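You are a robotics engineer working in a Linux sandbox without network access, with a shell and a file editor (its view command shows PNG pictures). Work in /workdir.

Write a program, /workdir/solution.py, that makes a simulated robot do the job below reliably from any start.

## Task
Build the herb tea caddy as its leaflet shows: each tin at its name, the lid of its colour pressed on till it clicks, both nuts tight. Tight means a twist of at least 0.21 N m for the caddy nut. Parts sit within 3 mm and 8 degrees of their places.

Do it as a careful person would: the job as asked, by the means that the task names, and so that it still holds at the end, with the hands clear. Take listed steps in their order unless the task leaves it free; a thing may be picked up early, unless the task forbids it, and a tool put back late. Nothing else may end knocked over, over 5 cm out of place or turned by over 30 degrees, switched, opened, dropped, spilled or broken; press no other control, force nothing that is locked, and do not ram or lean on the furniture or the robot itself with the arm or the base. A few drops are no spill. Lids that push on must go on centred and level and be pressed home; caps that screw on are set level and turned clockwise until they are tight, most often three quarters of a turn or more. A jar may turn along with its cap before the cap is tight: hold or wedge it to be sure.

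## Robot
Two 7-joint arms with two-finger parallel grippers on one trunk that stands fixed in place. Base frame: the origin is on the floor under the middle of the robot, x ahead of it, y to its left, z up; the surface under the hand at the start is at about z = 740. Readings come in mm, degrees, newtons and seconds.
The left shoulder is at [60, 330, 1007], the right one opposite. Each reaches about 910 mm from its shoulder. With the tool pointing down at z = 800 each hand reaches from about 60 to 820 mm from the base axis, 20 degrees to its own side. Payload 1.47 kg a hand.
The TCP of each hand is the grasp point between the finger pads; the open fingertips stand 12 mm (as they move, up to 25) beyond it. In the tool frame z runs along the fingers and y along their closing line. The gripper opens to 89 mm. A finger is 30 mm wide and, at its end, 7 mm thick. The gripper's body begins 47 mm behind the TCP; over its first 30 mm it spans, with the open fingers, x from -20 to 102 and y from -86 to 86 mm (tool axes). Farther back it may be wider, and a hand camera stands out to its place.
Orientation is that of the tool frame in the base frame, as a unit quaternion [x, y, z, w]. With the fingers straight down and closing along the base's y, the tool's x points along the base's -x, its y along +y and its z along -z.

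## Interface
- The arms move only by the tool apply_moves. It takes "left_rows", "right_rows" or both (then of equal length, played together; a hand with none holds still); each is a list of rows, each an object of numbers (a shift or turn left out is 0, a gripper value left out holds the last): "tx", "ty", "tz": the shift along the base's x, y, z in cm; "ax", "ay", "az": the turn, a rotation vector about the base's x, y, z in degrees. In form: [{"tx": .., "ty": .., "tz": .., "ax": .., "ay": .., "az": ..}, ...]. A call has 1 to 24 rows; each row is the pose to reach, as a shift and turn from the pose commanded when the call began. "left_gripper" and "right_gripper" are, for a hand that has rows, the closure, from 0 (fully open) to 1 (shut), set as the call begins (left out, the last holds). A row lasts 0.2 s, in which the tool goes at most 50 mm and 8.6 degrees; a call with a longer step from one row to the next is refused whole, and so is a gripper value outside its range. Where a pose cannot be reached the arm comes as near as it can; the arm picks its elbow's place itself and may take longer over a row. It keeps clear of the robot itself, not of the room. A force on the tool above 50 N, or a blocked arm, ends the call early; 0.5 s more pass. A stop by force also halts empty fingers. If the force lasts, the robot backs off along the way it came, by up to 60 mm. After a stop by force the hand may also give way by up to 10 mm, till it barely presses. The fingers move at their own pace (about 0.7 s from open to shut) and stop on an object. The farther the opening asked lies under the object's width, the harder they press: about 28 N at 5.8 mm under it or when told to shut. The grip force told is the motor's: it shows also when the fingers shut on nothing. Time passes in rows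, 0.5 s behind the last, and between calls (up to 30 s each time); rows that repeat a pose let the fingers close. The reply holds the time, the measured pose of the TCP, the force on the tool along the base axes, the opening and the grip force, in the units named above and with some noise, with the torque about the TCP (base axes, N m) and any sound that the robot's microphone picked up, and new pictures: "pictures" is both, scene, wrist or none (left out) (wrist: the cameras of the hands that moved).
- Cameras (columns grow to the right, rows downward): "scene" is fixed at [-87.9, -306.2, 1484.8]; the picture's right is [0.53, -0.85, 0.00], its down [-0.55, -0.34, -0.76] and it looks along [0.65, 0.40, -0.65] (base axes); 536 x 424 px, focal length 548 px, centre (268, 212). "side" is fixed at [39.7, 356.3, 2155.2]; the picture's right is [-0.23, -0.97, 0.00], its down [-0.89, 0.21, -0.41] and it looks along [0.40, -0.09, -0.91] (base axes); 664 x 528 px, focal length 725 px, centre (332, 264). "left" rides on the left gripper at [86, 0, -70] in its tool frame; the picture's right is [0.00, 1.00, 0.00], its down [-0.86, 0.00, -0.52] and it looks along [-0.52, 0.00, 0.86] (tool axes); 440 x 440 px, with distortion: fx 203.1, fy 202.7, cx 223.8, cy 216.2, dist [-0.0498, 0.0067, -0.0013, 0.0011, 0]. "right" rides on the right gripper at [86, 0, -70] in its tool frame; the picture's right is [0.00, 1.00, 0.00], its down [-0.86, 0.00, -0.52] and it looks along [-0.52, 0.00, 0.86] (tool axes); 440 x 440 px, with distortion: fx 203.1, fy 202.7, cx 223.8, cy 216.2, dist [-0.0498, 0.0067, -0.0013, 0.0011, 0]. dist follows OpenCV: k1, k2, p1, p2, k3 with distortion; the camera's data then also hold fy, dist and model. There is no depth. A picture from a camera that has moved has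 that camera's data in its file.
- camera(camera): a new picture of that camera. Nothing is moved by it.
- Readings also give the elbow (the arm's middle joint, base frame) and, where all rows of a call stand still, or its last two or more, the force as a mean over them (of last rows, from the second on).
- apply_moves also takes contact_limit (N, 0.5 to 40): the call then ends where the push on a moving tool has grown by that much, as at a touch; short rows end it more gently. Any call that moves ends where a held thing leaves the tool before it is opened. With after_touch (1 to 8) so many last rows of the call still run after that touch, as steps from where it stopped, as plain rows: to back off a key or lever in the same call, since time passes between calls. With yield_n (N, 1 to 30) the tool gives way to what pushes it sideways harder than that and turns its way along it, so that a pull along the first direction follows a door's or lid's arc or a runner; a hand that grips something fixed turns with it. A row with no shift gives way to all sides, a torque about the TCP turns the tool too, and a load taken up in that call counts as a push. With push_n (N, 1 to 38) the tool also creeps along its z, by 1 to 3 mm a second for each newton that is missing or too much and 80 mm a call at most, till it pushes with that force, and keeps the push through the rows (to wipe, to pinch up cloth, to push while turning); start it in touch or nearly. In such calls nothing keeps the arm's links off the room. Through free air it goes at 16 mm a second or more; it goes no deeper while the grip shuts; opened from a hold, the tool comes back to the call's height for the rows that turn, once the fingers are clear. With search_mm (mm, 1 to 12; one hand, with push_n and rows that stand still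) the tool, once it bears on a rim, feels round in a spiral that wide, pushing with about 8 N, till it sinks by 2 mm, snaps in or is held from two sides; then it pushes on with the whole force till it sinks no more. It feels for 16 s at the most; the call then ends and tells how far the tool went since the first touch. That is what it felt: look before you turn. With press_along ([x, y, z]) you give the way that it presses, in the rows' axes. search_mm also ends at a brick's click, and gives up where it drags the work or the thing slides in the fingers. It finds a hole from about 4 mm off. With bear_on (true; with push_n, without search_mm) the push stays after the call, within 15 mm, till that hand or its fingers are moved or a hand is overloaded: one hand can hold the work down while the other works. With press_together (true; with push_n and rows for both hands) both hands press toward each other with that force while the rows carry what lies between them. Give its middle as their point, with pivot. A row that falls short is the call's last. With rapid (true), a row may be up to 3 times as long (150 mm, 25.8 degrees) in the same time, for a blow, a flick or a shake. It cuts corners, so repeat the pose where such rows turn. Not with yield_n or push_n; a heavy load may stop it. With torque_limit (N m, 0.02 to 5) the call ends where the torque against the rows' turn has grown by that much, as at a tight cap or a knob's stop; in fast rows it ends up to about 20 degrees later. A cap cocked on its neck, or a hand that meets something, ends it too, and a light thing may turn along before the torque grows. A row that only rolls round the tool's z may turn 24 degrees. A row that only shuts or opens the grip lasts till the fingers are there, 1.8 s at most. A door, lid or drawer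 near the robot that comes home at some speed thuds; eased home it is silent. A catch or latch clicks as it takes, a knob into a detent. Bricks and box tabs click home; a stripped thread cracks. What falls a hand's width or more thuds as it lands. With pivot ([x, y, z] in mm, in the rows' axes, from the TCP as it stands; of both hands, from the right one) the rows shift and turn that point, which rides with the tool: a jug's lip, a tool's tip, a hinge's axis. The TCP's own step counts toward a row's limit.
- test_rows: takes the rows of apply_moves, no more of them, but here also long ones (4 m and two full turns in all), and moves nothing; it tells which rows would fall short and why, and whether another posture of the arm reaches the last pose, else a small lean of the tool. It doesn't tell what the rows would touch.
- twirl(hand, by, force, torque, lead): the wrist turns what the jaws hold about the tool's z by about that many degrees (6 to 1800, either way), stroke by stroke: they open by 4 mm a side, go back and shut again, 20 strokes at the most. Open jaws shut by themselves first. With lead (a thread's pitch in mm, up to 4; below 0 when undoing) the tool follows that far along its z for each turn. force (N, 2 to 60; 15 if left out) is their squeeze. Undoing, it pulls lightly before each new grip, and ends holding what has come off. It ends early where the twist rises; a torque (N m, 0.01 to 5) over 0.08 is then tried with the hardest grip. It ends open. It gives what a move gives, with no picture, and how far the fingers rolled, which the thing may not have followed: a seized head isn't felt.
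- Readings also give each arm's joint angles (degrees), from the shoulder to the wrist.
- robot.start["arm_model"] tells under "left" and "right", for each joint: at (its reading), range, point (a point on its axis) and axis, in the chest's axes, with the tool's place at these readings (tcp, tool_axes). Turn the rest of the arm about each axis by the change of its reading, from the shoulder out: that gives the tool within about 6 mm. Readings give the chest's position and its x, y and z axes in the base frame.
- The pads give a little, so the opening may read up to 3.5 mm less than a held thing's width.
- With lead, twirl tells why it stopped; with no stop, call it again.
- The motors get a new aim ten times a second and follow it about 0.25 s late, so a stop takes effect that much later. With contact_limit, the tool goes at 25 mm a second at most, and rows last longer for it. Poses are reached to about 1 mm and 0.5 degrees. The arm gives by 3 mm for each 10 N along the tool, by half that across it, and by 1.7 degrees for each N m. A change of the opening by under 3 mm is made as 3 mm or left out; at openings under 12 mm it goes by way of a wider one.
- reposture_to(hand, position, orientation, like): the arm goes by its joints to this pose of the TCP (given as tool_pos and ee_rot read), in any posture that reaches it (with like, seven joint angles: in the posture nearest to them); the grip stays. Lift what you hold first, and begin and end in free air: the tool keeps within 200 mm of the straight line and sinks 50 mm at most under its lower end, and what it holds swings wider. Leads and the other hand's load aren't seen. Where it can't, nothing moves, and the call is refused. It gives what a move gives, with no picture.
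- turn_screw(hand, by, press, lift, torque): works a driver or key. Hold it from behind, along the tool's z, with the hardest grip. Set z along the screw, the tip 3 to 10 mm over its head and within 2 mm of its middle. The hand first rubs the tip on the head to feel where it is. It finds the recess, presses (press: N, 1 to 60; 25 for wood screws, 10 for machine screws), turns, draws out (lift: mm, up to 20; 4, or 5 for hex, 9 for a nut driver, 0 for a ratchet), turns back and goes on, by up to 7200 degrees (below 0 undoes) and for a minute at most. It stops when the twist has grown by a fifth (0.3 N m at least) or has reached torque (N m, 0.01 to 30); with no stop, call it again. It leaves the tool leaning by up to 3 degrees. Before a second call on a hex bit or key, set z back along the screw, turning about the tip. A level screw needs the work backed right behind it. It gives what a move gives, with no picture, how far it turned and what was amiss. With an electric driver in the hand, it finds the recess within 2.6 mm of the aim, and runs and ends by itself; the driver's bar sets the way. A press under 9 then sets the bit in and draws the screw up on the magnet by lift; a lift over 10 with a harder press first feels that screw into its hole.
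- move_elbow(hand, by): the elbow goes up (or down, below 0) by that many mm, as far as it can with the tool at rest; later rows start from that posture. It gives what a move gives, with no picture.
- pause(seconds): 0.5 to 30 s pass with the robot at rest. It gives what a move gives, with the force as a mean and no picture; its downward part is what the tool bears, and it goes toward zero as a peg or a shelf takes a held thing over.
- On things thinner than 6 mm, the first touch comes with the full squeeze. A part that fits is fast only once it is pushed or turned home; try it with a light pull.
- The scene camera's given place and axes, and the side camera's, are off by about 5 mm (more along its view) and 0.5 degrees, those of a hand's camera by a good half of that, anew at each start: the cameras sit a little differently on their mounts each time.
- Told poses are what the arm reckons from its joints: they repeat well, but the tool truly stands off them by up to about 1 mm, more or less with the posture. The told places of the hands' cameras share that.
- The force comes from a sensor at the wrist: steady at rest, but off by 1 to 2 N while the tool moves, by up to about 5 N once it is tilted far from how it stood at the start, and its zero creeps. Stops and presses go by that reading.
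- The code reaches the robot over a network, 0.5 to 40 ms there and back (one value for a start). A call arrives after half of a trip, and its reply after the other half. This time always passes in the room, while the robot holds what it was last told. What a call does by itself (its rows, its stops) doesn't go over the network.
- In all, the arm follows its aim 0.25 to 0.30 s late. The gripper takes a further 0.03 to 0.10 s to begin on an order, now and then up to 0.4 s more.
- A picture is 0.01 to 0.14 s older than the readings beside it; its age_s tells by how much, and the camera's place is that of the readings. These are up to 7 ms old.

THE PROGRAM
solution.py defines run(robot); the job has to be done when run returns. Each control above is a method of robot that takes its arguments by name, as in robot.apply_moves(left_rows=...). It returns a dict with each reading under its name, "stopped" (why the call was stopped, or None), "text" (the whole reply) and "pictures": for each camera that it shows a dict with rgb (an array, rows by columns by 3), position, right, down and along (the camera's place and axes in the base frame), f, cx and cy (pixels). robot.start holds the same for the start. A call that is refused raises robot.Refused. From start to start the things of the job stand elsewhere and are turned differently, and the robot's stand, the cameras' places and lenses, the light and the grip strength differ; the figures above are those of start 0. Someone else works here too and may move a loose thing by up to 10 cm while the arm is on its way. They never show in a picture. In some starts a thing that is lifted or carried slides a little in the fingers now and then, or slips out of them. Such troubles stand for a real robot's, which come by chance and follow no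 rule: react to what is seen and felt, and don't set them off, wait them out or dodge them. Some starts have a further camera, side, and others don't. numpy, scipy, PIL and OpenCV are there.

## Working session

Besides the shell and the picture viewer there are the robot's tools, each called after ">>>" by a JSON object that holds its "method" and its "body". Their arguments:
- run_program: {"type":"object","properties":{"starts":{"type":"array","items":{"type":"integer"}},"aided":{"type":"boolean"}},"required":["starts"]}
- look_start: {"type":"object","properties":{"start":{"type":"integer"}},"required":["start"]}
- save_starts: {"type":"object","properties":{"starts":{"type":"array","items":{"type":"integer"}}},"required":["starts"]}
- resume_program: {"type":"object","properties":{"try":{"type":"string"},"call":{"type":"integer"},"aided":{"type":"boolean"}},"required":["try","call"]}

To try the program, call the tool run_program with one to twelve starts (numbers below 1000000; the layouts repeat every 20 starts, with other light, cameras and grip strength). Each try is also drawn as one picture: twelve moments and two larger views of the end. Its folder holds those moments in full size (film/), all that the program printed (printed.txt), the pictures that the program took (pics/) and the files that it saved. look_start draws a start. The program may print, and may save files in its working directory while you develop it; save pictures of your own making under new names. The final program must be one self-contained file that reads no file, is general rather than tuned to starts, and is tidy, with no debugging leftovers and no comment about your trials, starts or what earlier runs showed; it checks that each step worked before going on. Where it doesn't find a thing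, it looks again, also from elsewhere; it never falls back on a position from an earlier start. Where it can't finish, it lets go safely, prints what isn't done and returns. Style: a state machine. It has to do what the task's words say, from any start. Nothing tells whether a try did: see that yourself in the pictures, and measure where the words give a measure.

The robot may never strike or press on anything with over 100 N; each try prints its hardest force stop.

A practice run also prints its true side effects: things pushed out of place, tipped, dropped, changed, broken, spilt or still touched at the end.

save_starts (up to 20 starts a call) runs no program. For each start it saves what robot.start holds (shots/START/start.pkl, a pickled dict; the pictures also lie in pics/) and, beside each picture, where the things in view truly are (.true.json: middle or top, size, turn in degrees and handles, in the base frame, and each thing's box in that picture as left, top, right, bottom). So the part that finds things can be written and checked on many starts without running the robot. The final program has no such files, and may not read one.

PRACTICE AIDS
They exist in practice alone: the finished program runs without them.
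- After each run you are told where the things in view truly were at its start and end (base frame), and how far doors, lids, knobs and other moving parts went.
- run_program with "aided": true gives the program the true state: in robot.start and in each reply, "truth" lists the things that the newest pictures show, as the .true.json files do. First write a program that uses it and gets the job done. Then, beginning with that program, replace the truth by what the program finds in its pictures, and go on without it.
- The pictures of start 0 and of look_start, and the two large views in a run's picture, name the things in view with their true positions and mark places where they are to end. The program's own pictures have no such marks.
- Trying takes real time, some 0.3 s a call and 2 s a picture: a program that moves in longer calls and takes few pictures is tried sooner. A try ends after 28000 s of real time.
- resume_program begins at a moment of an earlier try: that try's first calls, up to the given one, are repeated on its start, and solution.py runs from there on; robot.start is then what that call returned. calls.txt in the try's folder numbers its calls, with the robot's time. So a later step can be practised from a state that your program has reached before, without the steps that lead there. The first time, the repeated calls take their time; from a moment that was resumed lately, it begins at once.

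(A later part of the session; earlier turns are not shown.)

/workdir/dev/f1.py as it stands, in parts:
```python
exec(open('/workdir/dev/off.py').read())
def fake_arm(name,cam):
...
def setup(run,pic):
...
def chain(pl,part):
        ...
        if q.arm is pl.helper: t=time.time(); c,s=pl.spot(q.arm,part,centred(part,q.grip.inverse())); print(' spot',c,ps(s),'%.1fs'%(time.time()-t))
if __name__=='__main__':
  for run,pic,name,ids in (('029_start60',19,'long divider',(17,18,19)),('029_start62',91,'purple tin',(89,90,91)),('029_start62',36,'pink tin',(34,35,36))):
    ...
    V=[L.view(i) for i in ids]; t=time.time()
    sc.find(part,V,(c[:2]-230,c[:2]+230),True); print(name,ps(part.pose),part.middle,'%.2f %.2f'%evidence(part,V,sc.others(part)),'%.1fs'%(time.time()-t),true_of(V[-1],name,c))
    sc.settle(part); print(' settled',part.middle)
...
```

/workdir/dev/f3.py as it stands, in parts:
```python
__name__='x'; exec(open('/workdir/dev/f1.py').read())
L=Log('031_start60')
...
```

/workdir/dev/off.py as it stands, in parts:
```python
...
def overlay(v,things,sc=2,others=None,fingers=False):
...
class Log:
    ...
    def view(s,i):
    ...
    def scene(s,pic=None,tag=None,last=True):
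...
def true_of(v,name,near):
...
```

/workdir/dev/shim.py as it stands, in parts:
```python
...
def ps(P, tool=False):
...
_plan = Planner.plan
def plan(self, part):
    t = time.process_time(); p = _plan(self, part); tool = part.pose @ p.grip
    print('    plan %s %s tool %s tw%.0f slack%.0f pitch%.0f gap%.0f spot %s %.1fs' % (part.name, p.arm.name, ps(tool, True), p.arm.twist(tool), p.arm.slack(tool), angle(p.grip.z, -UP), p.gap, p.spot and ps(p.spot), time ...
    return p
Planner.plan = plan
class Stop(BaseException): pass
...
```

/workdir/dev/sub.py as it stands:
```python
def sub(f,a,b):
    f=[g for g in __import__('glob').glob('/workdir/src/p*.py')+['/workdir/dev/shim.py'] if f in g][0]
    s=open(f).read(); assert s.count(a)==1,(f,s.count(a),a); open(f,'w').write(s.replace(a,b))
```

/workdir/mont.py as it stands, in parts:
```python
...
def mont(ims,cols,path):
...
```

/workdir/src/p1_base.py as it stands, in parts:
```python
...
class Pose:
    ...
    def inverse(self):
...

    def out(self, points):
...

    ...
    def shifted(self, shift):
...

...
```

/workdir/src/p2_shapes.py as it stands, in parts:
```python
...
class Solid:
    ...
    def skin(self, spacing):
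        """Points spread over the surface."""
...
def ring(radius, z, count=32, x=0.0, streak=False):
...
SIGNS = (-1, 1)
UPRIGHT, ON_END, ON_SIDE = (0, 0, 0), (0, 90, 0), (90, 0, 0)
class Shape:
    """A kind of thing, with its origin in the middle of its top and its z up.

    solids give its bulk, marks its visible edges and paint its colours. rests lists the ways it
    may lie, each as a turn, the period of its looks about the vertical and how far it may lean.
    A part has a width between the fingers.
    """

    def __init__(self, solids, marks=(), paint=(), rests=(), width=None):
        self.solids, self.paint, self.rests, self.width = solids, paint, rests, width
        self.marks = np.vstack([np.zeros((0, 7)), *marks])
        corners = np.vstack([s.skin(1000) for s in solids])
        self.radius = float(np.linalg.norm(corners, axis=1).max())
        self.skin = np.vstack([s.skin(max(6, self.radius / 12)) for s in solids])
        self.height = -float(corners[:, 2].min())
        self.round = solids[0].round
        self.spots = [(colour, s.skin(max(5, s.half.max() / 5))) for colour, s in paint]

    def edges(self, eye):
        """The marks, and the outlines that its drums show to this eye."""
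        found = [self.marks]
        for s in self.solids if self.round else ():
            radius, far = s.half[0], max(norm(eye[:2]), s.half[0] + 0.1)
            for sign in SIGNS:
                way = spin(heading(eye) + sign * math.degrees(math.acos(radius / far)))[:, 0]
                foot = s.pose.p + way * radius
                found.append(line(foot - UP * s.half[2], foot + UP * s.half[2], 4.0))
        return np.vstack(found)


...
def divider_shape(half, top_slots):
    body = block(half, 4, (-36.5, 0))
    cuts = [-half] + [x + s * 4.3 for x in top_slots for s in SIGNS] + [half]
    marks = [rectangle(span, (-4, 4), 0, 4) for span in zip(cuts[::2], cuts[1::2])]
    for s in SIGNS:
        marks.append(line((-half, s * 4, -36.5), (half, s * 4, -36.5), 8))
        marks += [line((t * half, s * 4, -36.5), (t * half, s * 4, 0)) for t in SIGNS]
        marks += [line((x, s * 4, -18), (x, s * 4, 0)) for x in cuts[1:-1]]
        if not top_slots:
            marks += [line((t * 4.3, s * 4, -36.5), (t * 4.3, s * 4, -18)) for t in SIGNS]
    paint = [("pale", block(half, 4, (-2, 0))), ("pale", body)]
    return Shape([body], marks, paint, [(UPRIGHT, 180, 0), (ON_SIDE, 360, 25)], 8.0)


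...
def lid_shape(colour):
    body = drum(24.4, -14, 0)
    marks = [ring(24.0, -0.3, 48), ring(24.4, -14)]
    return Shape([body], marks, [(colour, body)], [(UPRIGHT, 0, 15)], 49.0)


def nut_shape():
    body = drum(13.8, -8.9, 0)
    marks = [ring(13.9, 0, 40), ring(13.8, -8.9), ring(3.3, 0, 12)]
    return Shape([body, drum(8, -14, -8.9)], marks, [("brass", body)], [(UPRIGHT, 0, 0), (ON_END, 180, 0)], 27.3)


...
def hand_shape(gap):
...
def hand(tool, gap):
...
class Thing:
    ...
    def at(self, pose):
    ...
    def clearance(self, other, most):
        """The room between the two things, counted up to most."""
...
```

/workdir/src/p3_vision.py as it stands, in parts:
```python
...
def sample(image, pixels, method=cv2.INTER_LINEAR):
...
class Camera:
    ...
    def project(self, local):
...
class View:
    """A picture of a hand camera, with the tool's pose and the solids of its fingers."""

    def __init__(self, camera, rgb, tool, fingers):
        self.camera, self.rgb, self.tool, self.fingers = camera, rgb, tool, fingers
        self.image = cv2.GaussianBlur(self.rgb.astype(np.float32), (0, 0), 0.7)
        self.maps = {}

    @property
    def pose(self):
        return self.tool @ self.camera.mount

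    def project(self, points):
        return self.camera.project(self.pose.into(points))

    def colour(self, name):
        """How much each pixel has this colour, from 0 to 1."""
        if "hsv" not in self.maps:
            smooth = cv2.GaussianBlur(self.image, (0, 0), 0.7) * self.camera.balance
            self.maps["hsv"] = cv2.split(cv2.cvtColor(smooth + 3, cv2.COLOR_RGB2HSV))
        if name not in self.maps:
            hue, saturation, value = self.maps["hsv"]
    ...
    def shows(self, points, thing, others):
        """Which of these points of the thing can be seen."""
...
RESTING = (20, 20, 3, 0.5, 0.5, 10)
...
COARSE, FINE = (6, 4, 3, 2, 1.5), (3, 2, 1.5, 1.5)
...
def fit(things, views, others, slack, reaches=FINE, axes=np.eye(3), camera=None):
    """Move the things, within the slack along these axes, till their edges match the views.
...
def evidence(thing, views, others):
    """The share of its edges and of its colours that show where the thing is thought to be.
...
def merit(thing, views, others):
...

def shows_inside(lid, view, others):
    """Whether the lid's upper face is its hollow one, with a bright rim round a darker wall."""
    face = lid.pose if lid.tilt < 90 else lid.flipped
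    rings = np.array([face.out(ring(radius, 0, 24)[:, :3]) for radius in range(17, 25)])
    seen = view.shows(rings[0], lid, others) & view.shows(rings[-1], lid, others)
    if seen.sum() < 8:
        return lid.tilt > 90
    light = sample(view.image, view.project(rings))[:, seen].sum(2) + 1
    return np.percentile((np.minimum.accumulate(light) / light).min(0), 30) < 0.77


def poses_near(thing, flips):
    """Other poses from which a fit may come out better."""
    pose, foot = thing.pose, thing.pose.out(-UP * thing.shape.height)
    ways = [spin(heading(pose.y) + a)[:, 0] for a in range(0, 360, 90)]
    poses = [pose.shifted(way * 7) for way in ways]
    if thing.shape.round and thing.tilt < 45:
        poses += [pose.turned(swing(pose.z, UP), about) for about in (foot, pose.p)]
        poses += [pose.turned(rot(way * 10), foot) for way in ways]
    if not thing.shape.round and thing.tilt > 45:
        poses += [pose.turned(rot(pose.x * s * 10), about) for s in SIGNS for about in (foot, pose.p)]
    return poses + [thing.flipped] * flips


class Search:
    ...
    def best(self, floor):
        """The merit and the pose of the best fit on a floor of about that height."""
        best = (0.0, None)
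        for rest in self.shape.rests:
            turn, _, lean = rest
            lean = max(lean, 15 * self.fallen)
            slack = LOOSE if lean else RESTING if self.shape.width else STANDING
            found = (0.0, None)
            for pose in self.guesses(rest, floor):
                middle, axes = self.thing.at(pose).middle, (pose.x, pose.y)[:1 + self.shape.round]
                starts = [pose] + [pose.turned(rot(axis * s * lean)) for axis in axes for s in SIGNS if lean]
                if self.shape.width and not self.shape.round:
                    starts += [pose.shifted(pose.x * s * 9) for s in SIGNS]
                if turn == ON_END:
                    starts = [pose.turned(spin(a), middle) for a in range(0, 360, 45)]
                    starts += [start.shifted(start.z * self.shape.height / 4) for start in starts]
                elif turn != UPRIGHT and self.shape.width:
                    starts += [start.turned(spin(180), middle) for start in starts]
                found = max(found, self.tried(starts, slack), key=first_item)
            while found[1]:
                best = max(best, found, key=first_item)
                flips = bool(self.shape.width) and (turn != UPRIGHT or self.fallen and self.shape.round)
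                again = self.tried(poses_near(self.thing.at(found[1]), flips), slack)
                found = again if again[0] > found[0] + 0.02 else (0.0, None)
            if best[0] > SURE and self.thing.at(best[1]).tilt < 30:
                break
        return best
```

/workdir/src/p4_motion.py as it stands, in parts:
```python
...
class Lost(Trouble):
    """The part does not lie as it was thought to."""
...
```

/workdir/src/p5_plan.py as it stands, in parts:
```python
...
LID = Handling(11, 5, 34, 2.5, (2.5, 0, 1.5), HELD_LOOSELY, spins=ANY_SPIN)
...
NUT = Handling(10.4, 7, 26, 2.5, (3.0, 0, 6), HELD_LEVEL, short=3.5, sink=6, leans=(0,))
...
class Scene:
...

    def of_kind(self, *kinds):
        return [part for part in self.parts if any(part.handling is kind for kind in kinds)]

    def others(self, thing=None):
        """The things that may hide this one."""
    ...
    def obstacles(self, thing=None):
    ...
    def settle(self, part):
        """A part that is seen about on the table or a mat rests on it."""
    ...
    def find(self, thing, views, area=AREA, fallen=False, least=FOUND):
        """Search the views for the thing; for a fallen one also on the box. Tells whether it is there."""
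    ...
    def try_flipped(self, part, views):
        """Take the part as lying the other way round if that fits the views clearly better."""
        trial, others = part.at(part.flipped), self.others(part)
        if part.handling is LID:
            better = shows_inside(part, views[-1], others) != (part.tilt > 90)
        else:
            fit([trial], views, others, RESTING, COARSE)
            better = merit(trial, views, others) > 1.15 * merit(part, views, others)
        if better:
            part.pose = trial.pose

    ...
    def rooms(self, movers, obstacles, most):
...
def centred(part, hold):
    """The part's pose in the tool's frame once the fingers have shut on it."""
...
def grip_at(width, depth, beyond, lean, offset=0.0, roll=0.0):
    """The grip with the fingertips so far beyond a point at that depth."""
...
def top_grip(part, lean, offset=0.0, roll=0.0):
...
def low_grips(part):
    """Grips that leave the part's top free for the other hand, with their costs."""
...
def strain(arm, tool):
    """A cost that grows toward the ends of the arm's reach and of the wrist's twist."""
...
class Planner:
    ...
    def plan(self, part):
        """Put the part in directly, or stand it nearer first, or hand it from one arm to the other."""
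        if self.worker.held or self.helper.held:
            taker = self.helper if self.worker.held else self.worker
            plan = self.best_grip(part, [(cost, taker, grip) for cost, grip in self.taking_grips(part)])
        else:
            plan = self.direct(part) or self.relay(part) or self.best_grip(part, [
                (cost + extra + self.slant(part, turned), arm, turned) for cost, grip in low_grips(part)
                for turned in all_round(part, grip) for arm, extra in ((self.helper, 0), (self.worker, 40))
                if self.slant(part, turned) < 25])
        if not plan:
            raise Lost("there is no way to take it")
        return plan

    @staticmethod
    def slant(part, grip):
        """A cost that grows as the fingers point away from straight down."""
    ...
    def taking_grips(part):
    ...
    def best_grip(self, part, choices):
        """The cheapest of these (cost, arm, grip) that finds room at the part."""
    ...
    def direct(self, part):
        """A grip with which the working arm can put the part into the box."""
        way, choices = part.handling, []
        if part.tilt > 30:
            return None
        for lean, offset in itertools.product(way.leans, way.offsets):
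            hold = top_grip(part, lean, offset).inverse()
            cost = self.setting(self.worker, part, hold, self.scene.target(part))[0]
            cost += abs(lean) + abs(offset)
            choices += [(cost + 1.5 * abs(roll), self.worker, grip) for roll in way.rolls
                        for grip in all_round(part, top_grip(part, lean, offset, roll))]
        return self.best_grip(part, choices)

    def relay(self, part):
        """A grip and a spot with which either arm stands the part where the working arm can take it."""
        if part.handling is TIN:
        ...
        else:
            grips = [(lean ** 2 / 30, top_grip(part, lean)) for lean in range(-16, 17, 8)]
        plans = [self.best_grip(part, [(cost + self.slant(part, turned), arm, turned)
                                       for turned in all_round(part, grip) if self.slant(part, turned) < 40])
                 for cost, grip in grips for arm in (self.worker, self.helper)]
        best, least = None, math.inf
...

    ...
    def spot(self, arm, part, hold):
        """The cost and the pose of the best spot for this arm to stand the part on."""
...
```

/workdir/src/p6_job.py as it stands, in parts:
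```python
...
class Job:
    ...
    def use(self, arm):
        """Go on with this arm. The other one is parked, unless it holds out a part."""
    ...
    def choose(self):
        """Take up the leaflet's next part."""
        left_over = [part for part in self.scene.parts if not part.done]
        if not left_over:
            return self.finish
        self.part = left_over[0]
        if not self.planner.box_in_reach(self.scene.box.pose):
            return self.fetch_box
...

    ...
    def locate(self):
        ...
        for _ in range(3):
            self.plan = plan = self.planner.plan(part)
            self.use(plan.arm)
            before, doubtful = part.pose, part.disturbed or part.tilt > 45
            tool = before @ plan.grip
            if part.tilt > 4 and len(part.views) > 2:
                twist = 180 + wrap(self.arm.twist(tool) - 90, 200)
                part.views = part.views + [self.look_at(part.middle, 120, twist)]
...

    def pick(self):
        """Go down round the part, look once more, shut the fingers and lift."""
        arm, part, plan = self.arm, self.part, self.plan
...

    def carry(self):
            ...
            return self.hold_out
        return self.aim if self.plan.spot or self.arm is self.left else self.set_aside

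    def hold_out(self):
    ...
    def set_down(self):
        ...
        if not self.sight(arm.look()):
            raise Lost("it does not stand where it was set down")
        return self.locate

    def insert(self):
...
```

View /tmp/a.png

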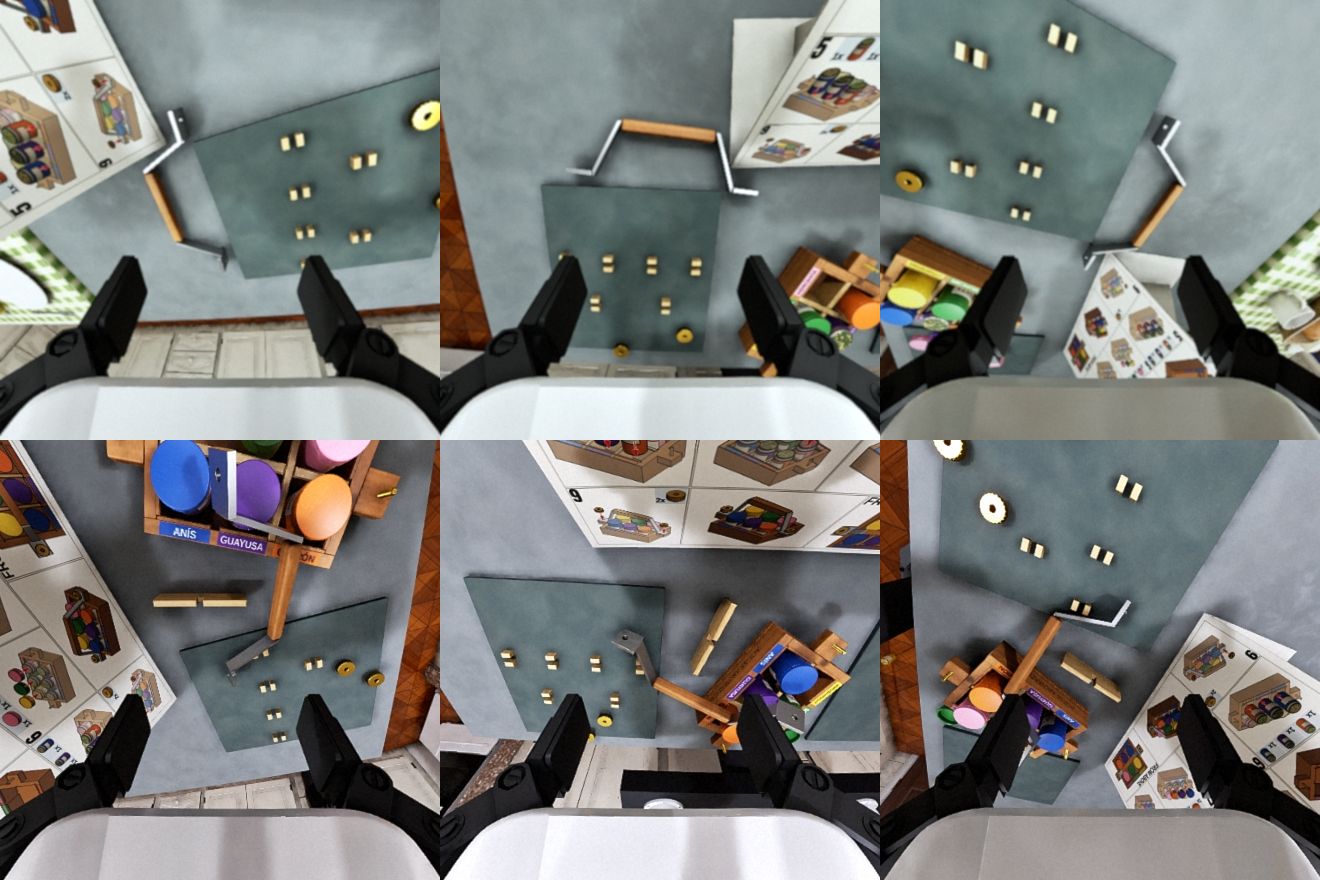

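```bash
cd /workdir; export OMP_NUM_THREADS=1 OPENBLAS_NUM_THREADS=1; cat > /tmp/e.py <<'E'
exec(open('/workdir/dev/sub.py').read())
sub('p2','''    A part has a width between the fingers.
    """

    def __init__(self, solids, marks=(), paint=(), rests=(), width=None):
        self.solids, self.paint, self.rests, self.width = solids, paint, rests, width
''','''    A part has a width between the fingers, and a divider has slots, given by points within them.
    """

    def __init__(self, solids, marks=(), paint=(), rests=(), width=None, slots=()):
        self.solids, self.paint, self.rests, self.width, self.slots = solids, paint, rests, width, slots
''')
sub('p2','''np.vstack([s.skin(max(6, self.radius / 12)) for s in solids])''','''np.vstack([s.skin(max(6, min(self.radius / 12, s.half.max() * 0.7))) for s in solids])''')
sub('p2','''    return Shape([body], marks, paint, [(UPRIGHT, 180, 0), (ON_SIDE, 360, 25)], 8.0)
''','''    slots = [(x, 0, z - (0 if top_slots else 18.5)) for x in top_slots or (0,) for z in (-6, -9, -12)]
    return Shape([body], marks, paint, [(UPRIGHT, 180, 0), (ON_SIDE, 360, 25)], 8.0, slots)
''')
sub('p2','''[(UPRIGHT, 0, 15)], 49.0)''','''[(UPRIGHT, 0, 15), (ON_END, 180, 0)], 49.0)''')
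sub('p2','''ring(3.3, 0, 12)]
''','''ring(3.3, 0, 12), ring(8, -14, 24), ring(3.3, -14, 12)]
''')
sub('p3','''def poses_near(thing, flips):
''','''def slots_filled(divider, views):
    """How much of the divider's colour the views show where its slots should be."""
    points = divider.pose.out(divider.shape.slots)
    return np.mean([sample(view.colour("pale"), view.project(points)) for view in views])


def poses_near(thing, flips):
''')
sub('p5','''        else:
            fit([trial], views, others, RESTING, COARSE)
''','''        elif part.shape.slots:
            better = slots_filled(trial, views) < slots_filled(part, views) - 0.1
        else:
            fit([trial], views, others, RESTING, COARSE)
''')
sub('p3','''(pose.x, pose.y)[:1 + self.shape.round]''','''(pose.x, pose.y)[:1 + (self.shape.round or self.fallen)]''')
sub('p5','''            grips = [(lean ** 2 / 30, top_grip(part, lean)) for lean in range(-16, 17, 8)]
''','''            grips = [(lean ** 2 / 30, top_grip(part, lean)) for lean in range(-16, 17, 8)]
            if part.shape.round and part.tilt > 30:
                grips += [(20, grip_at(part.shape.width, 2, 1.2, s * 45)) for s in SIGNS]
''')
sub('p5','''        """Put the part in directly, or stand it nearer first, or hand it from one arm to the other."""
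        if self.worker.held or self.helper.held:
            taker = self.helper if self.worker.held else self.worker
            plan = self.best_grip(part, [(cost, taker, grip) for cost, grip in self.taking_grips(part)])
        else:
            plan = self.direct(part) or self.relay(part) or self.best_grip(part, [
                (cost + extra + self.slant(part, turned), arm, turned) for cost, grip in low_grips(part)
                for turned in all_round(part, grip) for arm, extra in ((self.helper, 0), (self.worker, 40))
                if self.slant(part, turned) < 25])
        if not plan:
            raise Lost("there is no way to take it")
        return plan
''','''        """Put the part in directly, or stand it elsewhere first, or hand it from one arm to the other."""
        if self.worker.held or self.helper.held:
            taker = self.helper if self.worker.held else self.worker
            return self.best_grip(part, [(cost, taker, grip) for cost, grip in self.taking_grips(part)])
        return self.direct(part) or self.relay(part) or self.best_grip(part, [
            (cost + extra + self.slant(part, turned), arm, turned) for cost, grip in low_grips(part)
            for turned in all_round(part, grip) for arm, extra in ((self.helper, 0), (self.worker, 40))
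            if self.slant(part, turned) < 25])
''')
sub('p5','''        if part.tilt > 30:
            return None
''','''        if part.tilt > 30 or part is not self.scene.next_part:
            return None
''')
sub('p5','''    def of_kind(self, *kinds):
''','''    @property
    def next_part(self):
        return next((part for part in self.parts if not part.done), None)

    def of_kind(self, *kinds):
''')
sub('p6','''        left_over = [part for part in self.scene.parts if not part.done]
        if not left_over:
            return self.finish
        self.part = left_over[0]
''','''        if not self.scene.next_part:
            return self.finish
        self.part = self.scene.next_part
''')
sub('p6','''            self.plan = plan = self.planner.plan(part)
            self.use(plan.arm)
''','''            plan = self.planner.plan(part)
            if not plan:
                return self.make_room
            self.plan = plan
            self.use(plan.arm)
''')
sub('p6','''    def pick(self):
''','''    def make_room(self):
        """Turn to the nearest loose part that stands in the way of the fingers."""
        part = self.part
        if self.visits[part, "make_room"] <= 4 and not (self.left.held or self.right.held):
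            loose = [other for other in self.scene.parts if other.pose and not other.seat and other is not part]
            for other in sorted(loose, key=lambda other: part.clearance(other, 25.0)):
                if part.clearance(other, 25.0) < 25 and self.planner.plan(other):
                    self.part = other
                    return self.locate
        raise Lost("there is no way to take it")

    def pick(self):
''')
sub('p6','''        return self.aim if self.plan.spot or self.arm is self.left else self.set_aside
''','''        due = self.arm is self.left and self.part is self.scene.next_part
        return self.aim if self.plan.spot or due else self.set_aside
''')
sub('p6','''            raise Lost("it does not stand where it was set down")
        return self.locate
''','''            raise Lost("it does not stand where it was set down")
        return self.choose
''')
sub('shim','''p = _plan(self, part); tool = part.pose @ p.grip
''','''p = _plan(self, part)
    if not p: print('    plan %s NONE' % part.name); return p
    tool = part.pose @ p.grip
''')
E
python /tmp/e.py; cat > /tmp/f.py <<'E'
exec(open('/workdir/dev/f1.py').read().split("if __name__")[0])
print(len(hand_shape(50).skin))
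# dividers: slot test
for run in ('032_start69','032_start40','032_start45'):
    L=Log(run); done=set()
    for s in L.snaps:
        if not (s['tag'].startswith('refit') and s['tag'].endswith('divider')): continue
        i=s['pics']; e=L.raw[i]
        if e['state'][0]!='locate' or (i in done): continue
        done.add(i); sc=L.scene(pic=i,tag=s['tag']); d=[p for p in sc.parts if p.name==s['tag'][6:]][0]
        if d.tilt<45 or d.pose.p[2]>830: continue
        V=[L.view(i-1),L.view(i)]; f=d.at(d.flipped)
        print(run[-2:],i,d.name,'tilt %.0f'%d.tilt,['%.2f/%.2f'%(slots_filled(d,[v]),slots_filled(f,[v])) for v in V],'%.2f/%.2f'%(merit(d,V,[]),merit(f,V,[])))
# nuts
for run,ids,near,c,pic in (('032_start69',(345,346,347),(348,349),(629.4,199.7,750),345),('032_start69',(355,356,357),(358,359),(544.4,306.6,755),355),('032_start45',(316,317,318),(322,333),(553,346,747),316),('032_start40',(379,380,381),(),(560,418,762),379)):
    L,sc,pl=setup(run,pic-1); name=L.raw[pic]['state'][1]; part=[p for p in sc.parts if p.name==name][0]; part.pose=None; part.troubles=1
    for p in sc.parts[:sc.parts.index(part)]: p.done=True
    V=[L.view(i) for i in ids]; c=np.array(c); sc.find(part,V,(c[:2]-230,c[:2]+230),True); print(run,name,ps(part.pose),'%.2f %.2f'%evidence(part,V,sc.others(part)))
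    for W in [[L.view(i)] for i in near]+[V+[L.view(i) for i in near]]:
        r=[]
        for P in (part.pose,part.flipped):
            t=part.at(P); sc.settle(t); fit([t],W,sc.others(part),RESTING,COARSE); r.append('%.2f %.2f z%.1f'%(*evidence(t,W,sc.others(part)),t.pose.p[2]))
        print('   ',len(W),r)
    sc.settle(part); chain(pl,part)
L,sc,pl=setup('032_start45',236); part=sc.parts[15]; part.pose=None; part.troubles=1; V=[L.view(i) for i in (237,238,239)]; c=np.array([658,398]); t=time.time()
sc.find(part,V,(c-230,c+230),True); print(ps(part.pose),time.time()-t, part.pose and evidence(part,V,sc.others(part)))
E
python /tmp/f.py
```

```text
658
69 43 second cross divider tilt 94 ['0.02/1.00', '0.08/1.00'] 0.60/0.55
40 21 long divider tilt 83 ['0.00/1.00', '0.50/1.00'] 0.79/0.51
40 46 first cross divider tilt 112 ['0.01/1.00', '1.00/1.00'] 0.77/0.63
45 30 first cross divider tilt 78 ['0.00/1.00', '0.03/1.00'] 0.73/0.66
45 53 second cross divider tilt 91 ['1.00/0.00', '1.00/0.00'] 0.62/0.64
45 55 second cross divider tilt 89 ['1.00/0.00', '1.00/0.00'] 0.58/0.61
032_start69 first nut [629.3 199.7 753.5|0/4] 0.84 0.97
    1 ['0.85 0.48 z755.9', '0.57 0.44 z741.6']
    1 ['0.87 0.89 z753.0', '0.38 0.76 z740.7']
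    5 ['0.87 0.86 z753.2', '0.54 0.86 z744.1']
plan left [629.1 200.6 768.9|45/176] grip [0.0 0.0 14.4|45/180] w 27.3 gap 47.3 cost 9 spot None 0.3s
032_start69 second nut [543.4 304.6 761.0|-4/27] 0.79 0.95
    1 ['0.62 0.99 z762.6', '0.63 0.99 z753.3']
    1 ['0.49 0.89 z762.3', '0.58 0.87 z752.5']
    5 ['0.72 0.95 z761.0', '0.63 0.94 z752.6']
plan left [540.3 298.8 777.9|58/153] grip [0.0 0.0 14.4|60/180] w 27.3 gap 47.3 cost 62 spot None 0.7s
032_start45 second nut [552.8 344.3 754.0|-4/26] 0.71 0.74
    1 ['0.63 0.91 z753.7', '0.60 0.94 z743.0']
    1 ['0.71 0.97 z753.1', '0.67 1.00 z743.0']
    5 ['0.70 0.82 z754.1', '0.62 0.82 z744.9']
plan left [550.1 338.6 769.0|58/154] grip [0.0 0.0 14.4|60/180] w 27.3 gap 47.3 cost 119 spot None 1.2s
032_start40 second nut [564.3 410.4 762.0|168/91] 0.70 0.84
    3 ['0.70 0.84 z761.7', '0.69 0.83 z762.3']Traceback (most recent call last):
  File "/tmp/f.py", line 24, in <module>
    sc.settle(part); chain(pl,part)
                     ~~~~~^^^^^^^^^
  File "<string>", line 12, in chain
  File "<string>", line 9, in show
AttributeError: 'NoneType' object has no attribute 'grip'
```

```bash
cd /workdir; export OMP_NUM_THREADS=1 OPENBLAS_NUM_THREADS=1; cat > /tmp/e.py <<'E'
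exec(open('/workdir/dev/sub.py').read())
sub('p3','''                if turn == ON_END:
''','''                if self.shape.round and self.fallen:
                    starts.append(self.thing.at(pose).flipped)
                if turn == ON_END:
''')
E
python /tmp/e.py; cat > /tmp/f.py <<'E'
exec(open('/workdir/dev/f1.py').read().split("if __name__")[0])
for run,ids,near,c,pic in (('032_start69',(345,346,347),(348,349),(629.4,199.7,750),345),('032_start69',(355,356,357),(358,359),(544.4,306.6,755),355),('032_start45',(316,317,318),(322,333),(553,346,747),316),('032_start40',(379,380,381),(),(560,418,762),379)):
    L,sc,pl=setup(run,pic-1); name=L.raw[pic]['state'][1]; part=[p for p in sc.parts if p.name==name][0]; part.pose=None; part.troubles=1
    for p in sc.parts[:sc.parts.index(part)]: p.done=True
    V=[L.view(i) for i in ids]; c=np.array(c); sc.find(part,V,(c[:2]-230,c[:2]+230),True); print(run,name,ps(part.pose),'%.2f %.2f'%evidence(part,V,sc.others(part)))
    for W in [[L.view(i)] for i in near]+[V+[L.view(i) for i in near]]:
        r=[]
        for P in (part.pose,part.flipped):
            t=part.at(P); sc.settle(t); fit([t],W,sc.others(part),RESTING,COARSE); r.append('%.2f %.2f z%.1f'%(*evidence(t,W,sc.others(part)),t.pose.p[2]))
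        print('   ',len(W),r)
    sc.settle(part)
    if pl.plan(part): chain(pl,part)
    else:
        for g in [t for s in SIGNS for t in all_round(part,grip_at(27.3,2,1.2,s*45)) if pl.slant(part,t)<25]:
            tool=part.pose@g; O=sc.obstacles(part); r=sc.rooms([hand(tool,27.3),hand(tool,34)],O,8.); print('%.0f'%pl.slant(part,g),strain(pl.worker,tool),[(o.name,round(x,1)) for o,x in zip(O,r) if x<3])
        print(pl.spot(pl.worker,part,centred(part,g.inverse())))
L,sc,pl=setup('032_start45',236); part=sc.parts[15]; part.pose=None; part.troubles=1; V=[L.view(i) for i in (237,238,239)]; c=np.array([658,398]); t=time.time()
sc.find(part,V,(c-230,c+230),True); print(ps(part.pose),time.time()-t, part.pose and evidence(part,V,sc.others(part)))
E
python /tmp/f.py
```

```text
032_start69 first nut [629.3 199.7 753.5|0/4] 0.84 0.97
    1 ['0.85 0.48 z755.9', '0.57 0.44 z741.6']
    1 ['0.87 0.89 z753.0', '0.38 0.76 z740.7']
    5 ['0.87 0.86 z753.2', '0.54 0.86 z744.1']
plan left [629.1 200.6 768.9|45/176] grip [0.0 0.0 14.4|45/180] w 27.3 gap 47.3 cost 9 spot None 0.2s
032_start69 second nut [543.4 304.6 761.0|-4/27] 0.79 0.95
    1 ['0.62 0.99 z762.6', '0.63 0.99 z753.3']
    1 ['0.49 0.89 z762.3', '0.58 0.87 z752.5']
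    5 ['0.72 0.95 z761.0', '0.63 0.94 z752.6']
plan left [540.3 298.8 777.9|58/153] grip [0.0 0.0 14.4|60/180] w 27.3 gap 47.3 cost 62 spot None 0.6s
032_start45 second nut [552.8 344.3 754.0|-4/26] 0.71 0.74
    1 ['0.63 0.91 z753.7', '0.60 0.94 z743.0']
    1 ['0.71 0.97 z753.1', '0.67 1.00 z743.0']
    5 ['0.70 0.82 z754.1', '0.62 0.82 z744.9']
plan left [550.1 338.6 769.0|58/154] grip [0.0 0.0 14.4|60/180] w 27.3 gap 47.3 cost 119 spot None 0.9s
032_start40 second nut [564.3 410.4 762.0|168/91] 0.70 0.84
    3 ['0.70 0.84 z761.7', '0.69 0.83 z762.3']
21 3.3730385623452537 [('pink lid', np.float64(2.3)), ('handle', np.float64(-7.1)), ('mat', np.float64(1.1))]
23 3.972929038268165 [('box', np.float64(-4.2)), ('green tin', np.float64(-0.1)), ('pink lid', np.float64(-2.5)), ('handle', np.float64(-11.0)), ('mat', np.float64(-3.6))]
23 2.835835522792339 [('mat', np.float64(-4.5))]
23 0.9543705070060806 [('box', np.float64(-20.2)), ('long divider', np.float64(-3.6)), ('pink tin', np.float64(-12.8)), ('pink lid', np.float64(-4.5)), ('handle', np.float64(-7.9)), ('table', np.float64(-0.4)), ('mat', np.float64(-4.5))]
21 0.7297064824879393 [('box', np.float64(-19.5)), ('long divider', np.float64(-6.3)), ('pink tin', np.float64(-15.2)), ('pink lid', np.float64(-15.2)), ('handle', np.float64(-8.0)), ('mat', np.float64(1.1))]
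23 0.5437143181394706 [('box', np.float64(-21.4)), ('long divider', np.float64(-5.9)), ('pink tin', np.float64(-21.8)), ('orange tin', np.float64(2.6)), ('pink lid', np.float64(-21.6)), ('handle', np.float64(-9.5)), ('table', np.float64(0.3)), ('mat', np.float64(-3.6))]
(np.float64(41.791428737173305), <__main__.Pose object at 0x7fc3b42c8e30>)
[568.6 330.9 765.8|-99/92] 14.810245037078857 (np.float64(0.4219981183573886), np.float32(0.665082))
```

```bash
cd /workdir; export OMP_NUM_THREADS=1 OPENBLAS_NUM_THREADS=1; cat > /tmp/e.py <<'E'
exec(open('/workdir/dev/sub.py').read())
sub('p2',''', ring(8, -14, 24), ring(3.3, -14, 12)]
''',''']
''')
sub('p3','''                if self.shape.round and self.fallen:
                    starts.append(self.thing.at(pose).flipped)
''','')
s=open('/workdir/src/p3_vision.py').read(); a=s.index('def shows_inside'); b=s.index('def slots_filled')
s=s[:a]+'''def shows_underside(part, view, others):
    """Whether the upper face of a lid or a nut has the dark ring of its underside, and is not smooth."""
    body = part.shape.solids[0]
    face = part.pose.shifted(-part.pose.z * 2 * body.half[2] * (part.tilt > 90))
    rings = np.array([face.out(ring(body.half[0] - inward, 0, 24)[:, :3]) for inward in range(8, 0, -1)])
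    seen = view.shows(rings[-1], part, others)
    if seen.sum() < 16:
        return part.tilt > 90
    light = sample(view.image, view.project(rings))[:, seen].sum(2) + 1
    return np.percentile((np.minimum.accumulate(light) / light).min(0), 20) < 0.73


'''+s[b:]
open('/workdir/src/p3_vision.py','w').write(s)
sub('p5','''        if part.handling is LID:
            better = shows_inside(part, views[-1], others) != (part.tilt > 90)
''','''        if part.handling in (LID, NUT) and abs(part.tilt - 90) > 45:
            better = shows_underside(part, views[-1], others) != (part.tilt > 90)
''')
E
python /tmp/e.py; cat > /tmp/f.py <<'E'
exec(open('/workdir/dev/off.py').read())
import inspect
src=open('/workdir/src/p3_vision.py').read(); src=src[src.index('def shows_underside'):src.index('def slots_filled')]
exec(src.replace('def shows_underside','def dip').replace(' < 0.73','').replace('return part.tilt > 90','return -1'))
R=[]
for run in ('032_start69','032_start40','032_start45','033_start81','033_start85','033_start87','033_start91','029_start74','029_start69'):
    L=Log(run)
    for s in L.snaps:
        if not (s['tag'].startswith('refit') and s['tag'].endswith(('lid','nut'))): continue
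        i=s['pics']; e=L.raw[i]
        if e['state'][0]!='locate' or s['tag'][6:]!=e['state'][1]: continue
        if s is not [q for q in L.snaps if q['pics']==i and q['tag']==s['tag']][-1]: continue
        sc=L.scene(pic=i,tag=s['tag']); p=[p for p in sc.parts if p.name==s['tag'][6:]][0]
        t=true_of(e,p.name,p.middle)
        if p.pose.p[2]>850: continue
        R.append((p.name[-3:],round(float(dip(p,L.view(i),sc.others(p))),2),run[:3]+run[-3:],i,t and t['tilt'],round(p.tilt))); L.V.clear()
print(sorted([r[1] for r in R if r[0]=='lid' and r[4] is not None and r[4]<90])[:8], sorted([r[1] for r in R if r[0]=='lid' and r[4] is not None and r[4]>90])[::-1])
for r in sorted(r for r in R if r[0]=='nut'): print(*r[1:4],r[5],end=' | ')
exec(open('/workdir/dev/f1.py').read().split("if __name__")[0])
L,sc,pl=setup('032_start45',236); part=sc.parts[15]; part.pose=None; part.troubles=1; V=[L.view(i) for i in (237,238,239)]; c=np.array([658,398]); t=time.time()
sc.find(part,V,(c-230,c+230),True); print(ps(part.pose),part.pose.x, time.time()-t, part.pose and evidence(part,V,sc.others(part)))
mont([overlay(v,[part],1,sc.others()) for v in V],3,'/tmp/a.png')
E
python /tmp/f.py
```

```text
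[0.83, 0.84, 0.85, 0.86, 0.87, 0.88, 0.89, 0.89] [0.69, 0.59, 0.58, 0.57, 0.57, 0.43, 0.43, 0.43, 0.42, 0.42, 0.42, 0.41, 0.38, 0.35, 0.34, 0.34, 0.34, 0.33, 0.32, 0.3, 0.3, 0.3, 0.3, 0.29, 0.28, 0.28, 0.27, 0.25, 0.25, 0.23, 0.22, 0.18, 0.18, 0.18, 0.17, 0.17, 0.15, 0.15]
0.32 032t45 322 174 | 0.45 032t45 333 176 | 0.5 032t45 337 178 | 0.53 032t45 331 178 | 0.57 032t40 357 1 | 0.59 032t45 339 179 | 0.6 032t40 358 3 | 0.61 032t45 329 3 | 0.65 032t40 360 177 | 0.65 032t69 358 2 | 0.71 032t45 324 2 | 0.71 032t69 362 0 | 0.72 032t69 374 0 | 0.76 032t69 375 180 | 0.77 029t74 137 1 | 0.77 032t45 335 178 | 0.77 032t69 359 2 | 0.79 032t69 371 2 | 0.81 032t40 367 0 | 0.82 032t45 320 14 | 0.84 032t69 353 0 | 0.85 029t69 131 0 | 0.89 029t69 135 0 | 0.9 029t74 141 1 | 0.91 032t40 352 0 | 0.91 033t85 97 0 | 0.94 032t40 371 0 | 0.95 033t81 125 0 | 0.95 033t85 101 0 | 0.95 033t91 128 1 | 0.96 032t45 314 0 | 0.96 032t69 343 0 | 0.96 032t69 349 1 | 0.96 033t87 111 0 | 0.98 032t45 305 0 | 0.98 033t81 129 0 | 0.98 033t91 124 0 | 0.99 032t45 310 1 | 0.99 033t87 115 0 | [568.6 330.9 765.8|-99/92] [-0.2 -1.   0.1] 14.750521898269653 (np.float64(0.4219981183573886), np.float32(0.665082))
```

View /tmp/a.png

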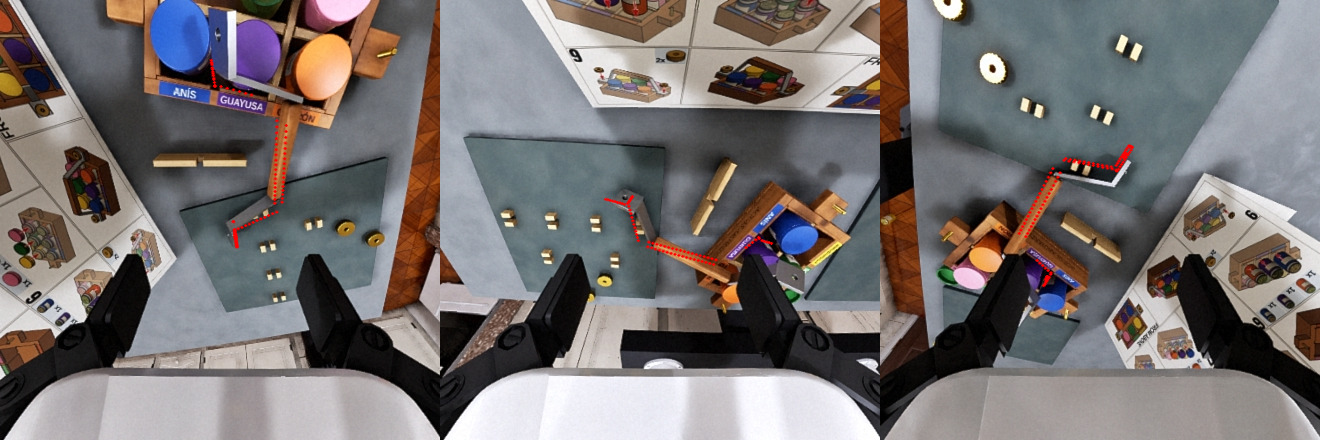

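```bash
cd /workdir && ls && wc -l src/*.py && cat src/p1_base.py
```

```text
build.py
cal0.pkl
dev
geo.py
lg
mont.py
pics
runs
sh.py
shots
solution.py
src
start0
truth.pkl
v
  122 src/p1_base.py
  295 src/p2_shapes.py
  398 src/p3_vision.py
  197 src/p4_motion.py
  443 src/p5_plan.py
  618 src/p6_job.py
 2073 total
import collections
import contextlib
import functools
import itertools
import math
import operator
from dataclasses import dataclass

import cv2
import numpy as np
from scipy.spatial.transform import Rotation

UP = np.array([0.0, 0.0, 1.0])
LEVEL = np.array([1.0, 1.0, 0.0])
FULL_GAP = 88.8
TABLE = 740.0
first_item = operator.itemgetter(0)


def unit(v):
    v = np.asarray(v, float)
    return v / np.maximum(np.linalg.norm(v, axis=-1, keepdims=True), 1e-9)


def norm(v):
    return float(np.linalg.norm(v))


def rot(vector):
    """Rotation matrix of a rotation vector in degrees."""
    return cv2.Rodrigues(np.radians(np.asarray(vector, float)))[0]


def rotvec(matrix):
    return Rotation.from_matrix(matrix).as_rotvec(degrees=True)


def spin(degrees):
    return rot(UP * degrees)


def angle(a, b):
    return math.degrees(math.atan2(norm(cross(a, b)), np.dot(a, b)))


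def wrap(degrees, period=360.0):
    return (degrees + period / 2) % period - period / 2


def heading(v):
    return math.degrees(math.atan2(v[1], v[0]))


def cross(a, b):
    return np.array([a[1] * b[2] - a[2] * b[1], a[2] * b[0] - a[0] * b[2], a[0] * b[1] - a[1] * b[0]])


def swing(a, b):
    """The shortest rotation that takes direction a to direction b."""
    axis = cross(a, b)
    if norm(axis) < 1e-7:
        axis = cross(a, [1.0, 0.3, 0.1])
    return rot(axis / norm(axis) * angle(a, b))


class Pose:
    """A rigid frame: place p and axes R (as columns)."""

    def __init__(self, p=(0, 0, 0), R=None):
        self.p = np.array(p, float)
        self.R = np.eye(3) if R is None else np.array(R, float)

    def __matmul__(self, other):
        return Pose(self.p + self.R @ other.p, self.R @ other.R)

    def inverse(self):
        return Pose(-self.p @ self.R, self.R.T)

    def out(self, points):
        return np.asarray(points, float) @ self.R.T + self.p

    def into(self, points):
        return (np.asarray(points, float) - self.p) @ self.R

    def shifted(self, shift):
        return Pose(self.p + shift, self.R)

    def at_height(self, z):
        return Pose(self.p * LEVEL + UP * z, self.R)

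    def turned(self, matrix, about=None):
        about = self.p if about is None else about
        return Pose(about + matrix @ (self.p - about), matrix @ self.R)

    def toward(self, other, share):
        return self.turned(rot(rotvec(other.R @ self.R.T) * share)).shifted((other.p - self.p) * share)

    def apart(self, other):
        """The distance to the other pose, with each degree of turn counted as a millimetre."""
        return norm(self.p - other.p) + norm(rotvec(self.R @ other.R.T))

    @property
    def x(self):
        return self.R[:, 0]

    @property
    def y(self):
        return self.R[:, 1]

    @property
    def z(self):
        return self.R[:, 2]


def downward(yaw):
    """Tool axes with the fingers down and the camera looking toward the heading yaw."""
    return spin(yaw) @ np.diag([-1.0, 1.0, -1.0])


def tip_length(gap):
    """How far the fingertips stand beyond the TCP at this opening."""
    return math.sqrt(55.0 ** 2 - (35.5 - (FULL_GAP - gap) / 2) ** 2) - 30.0
```

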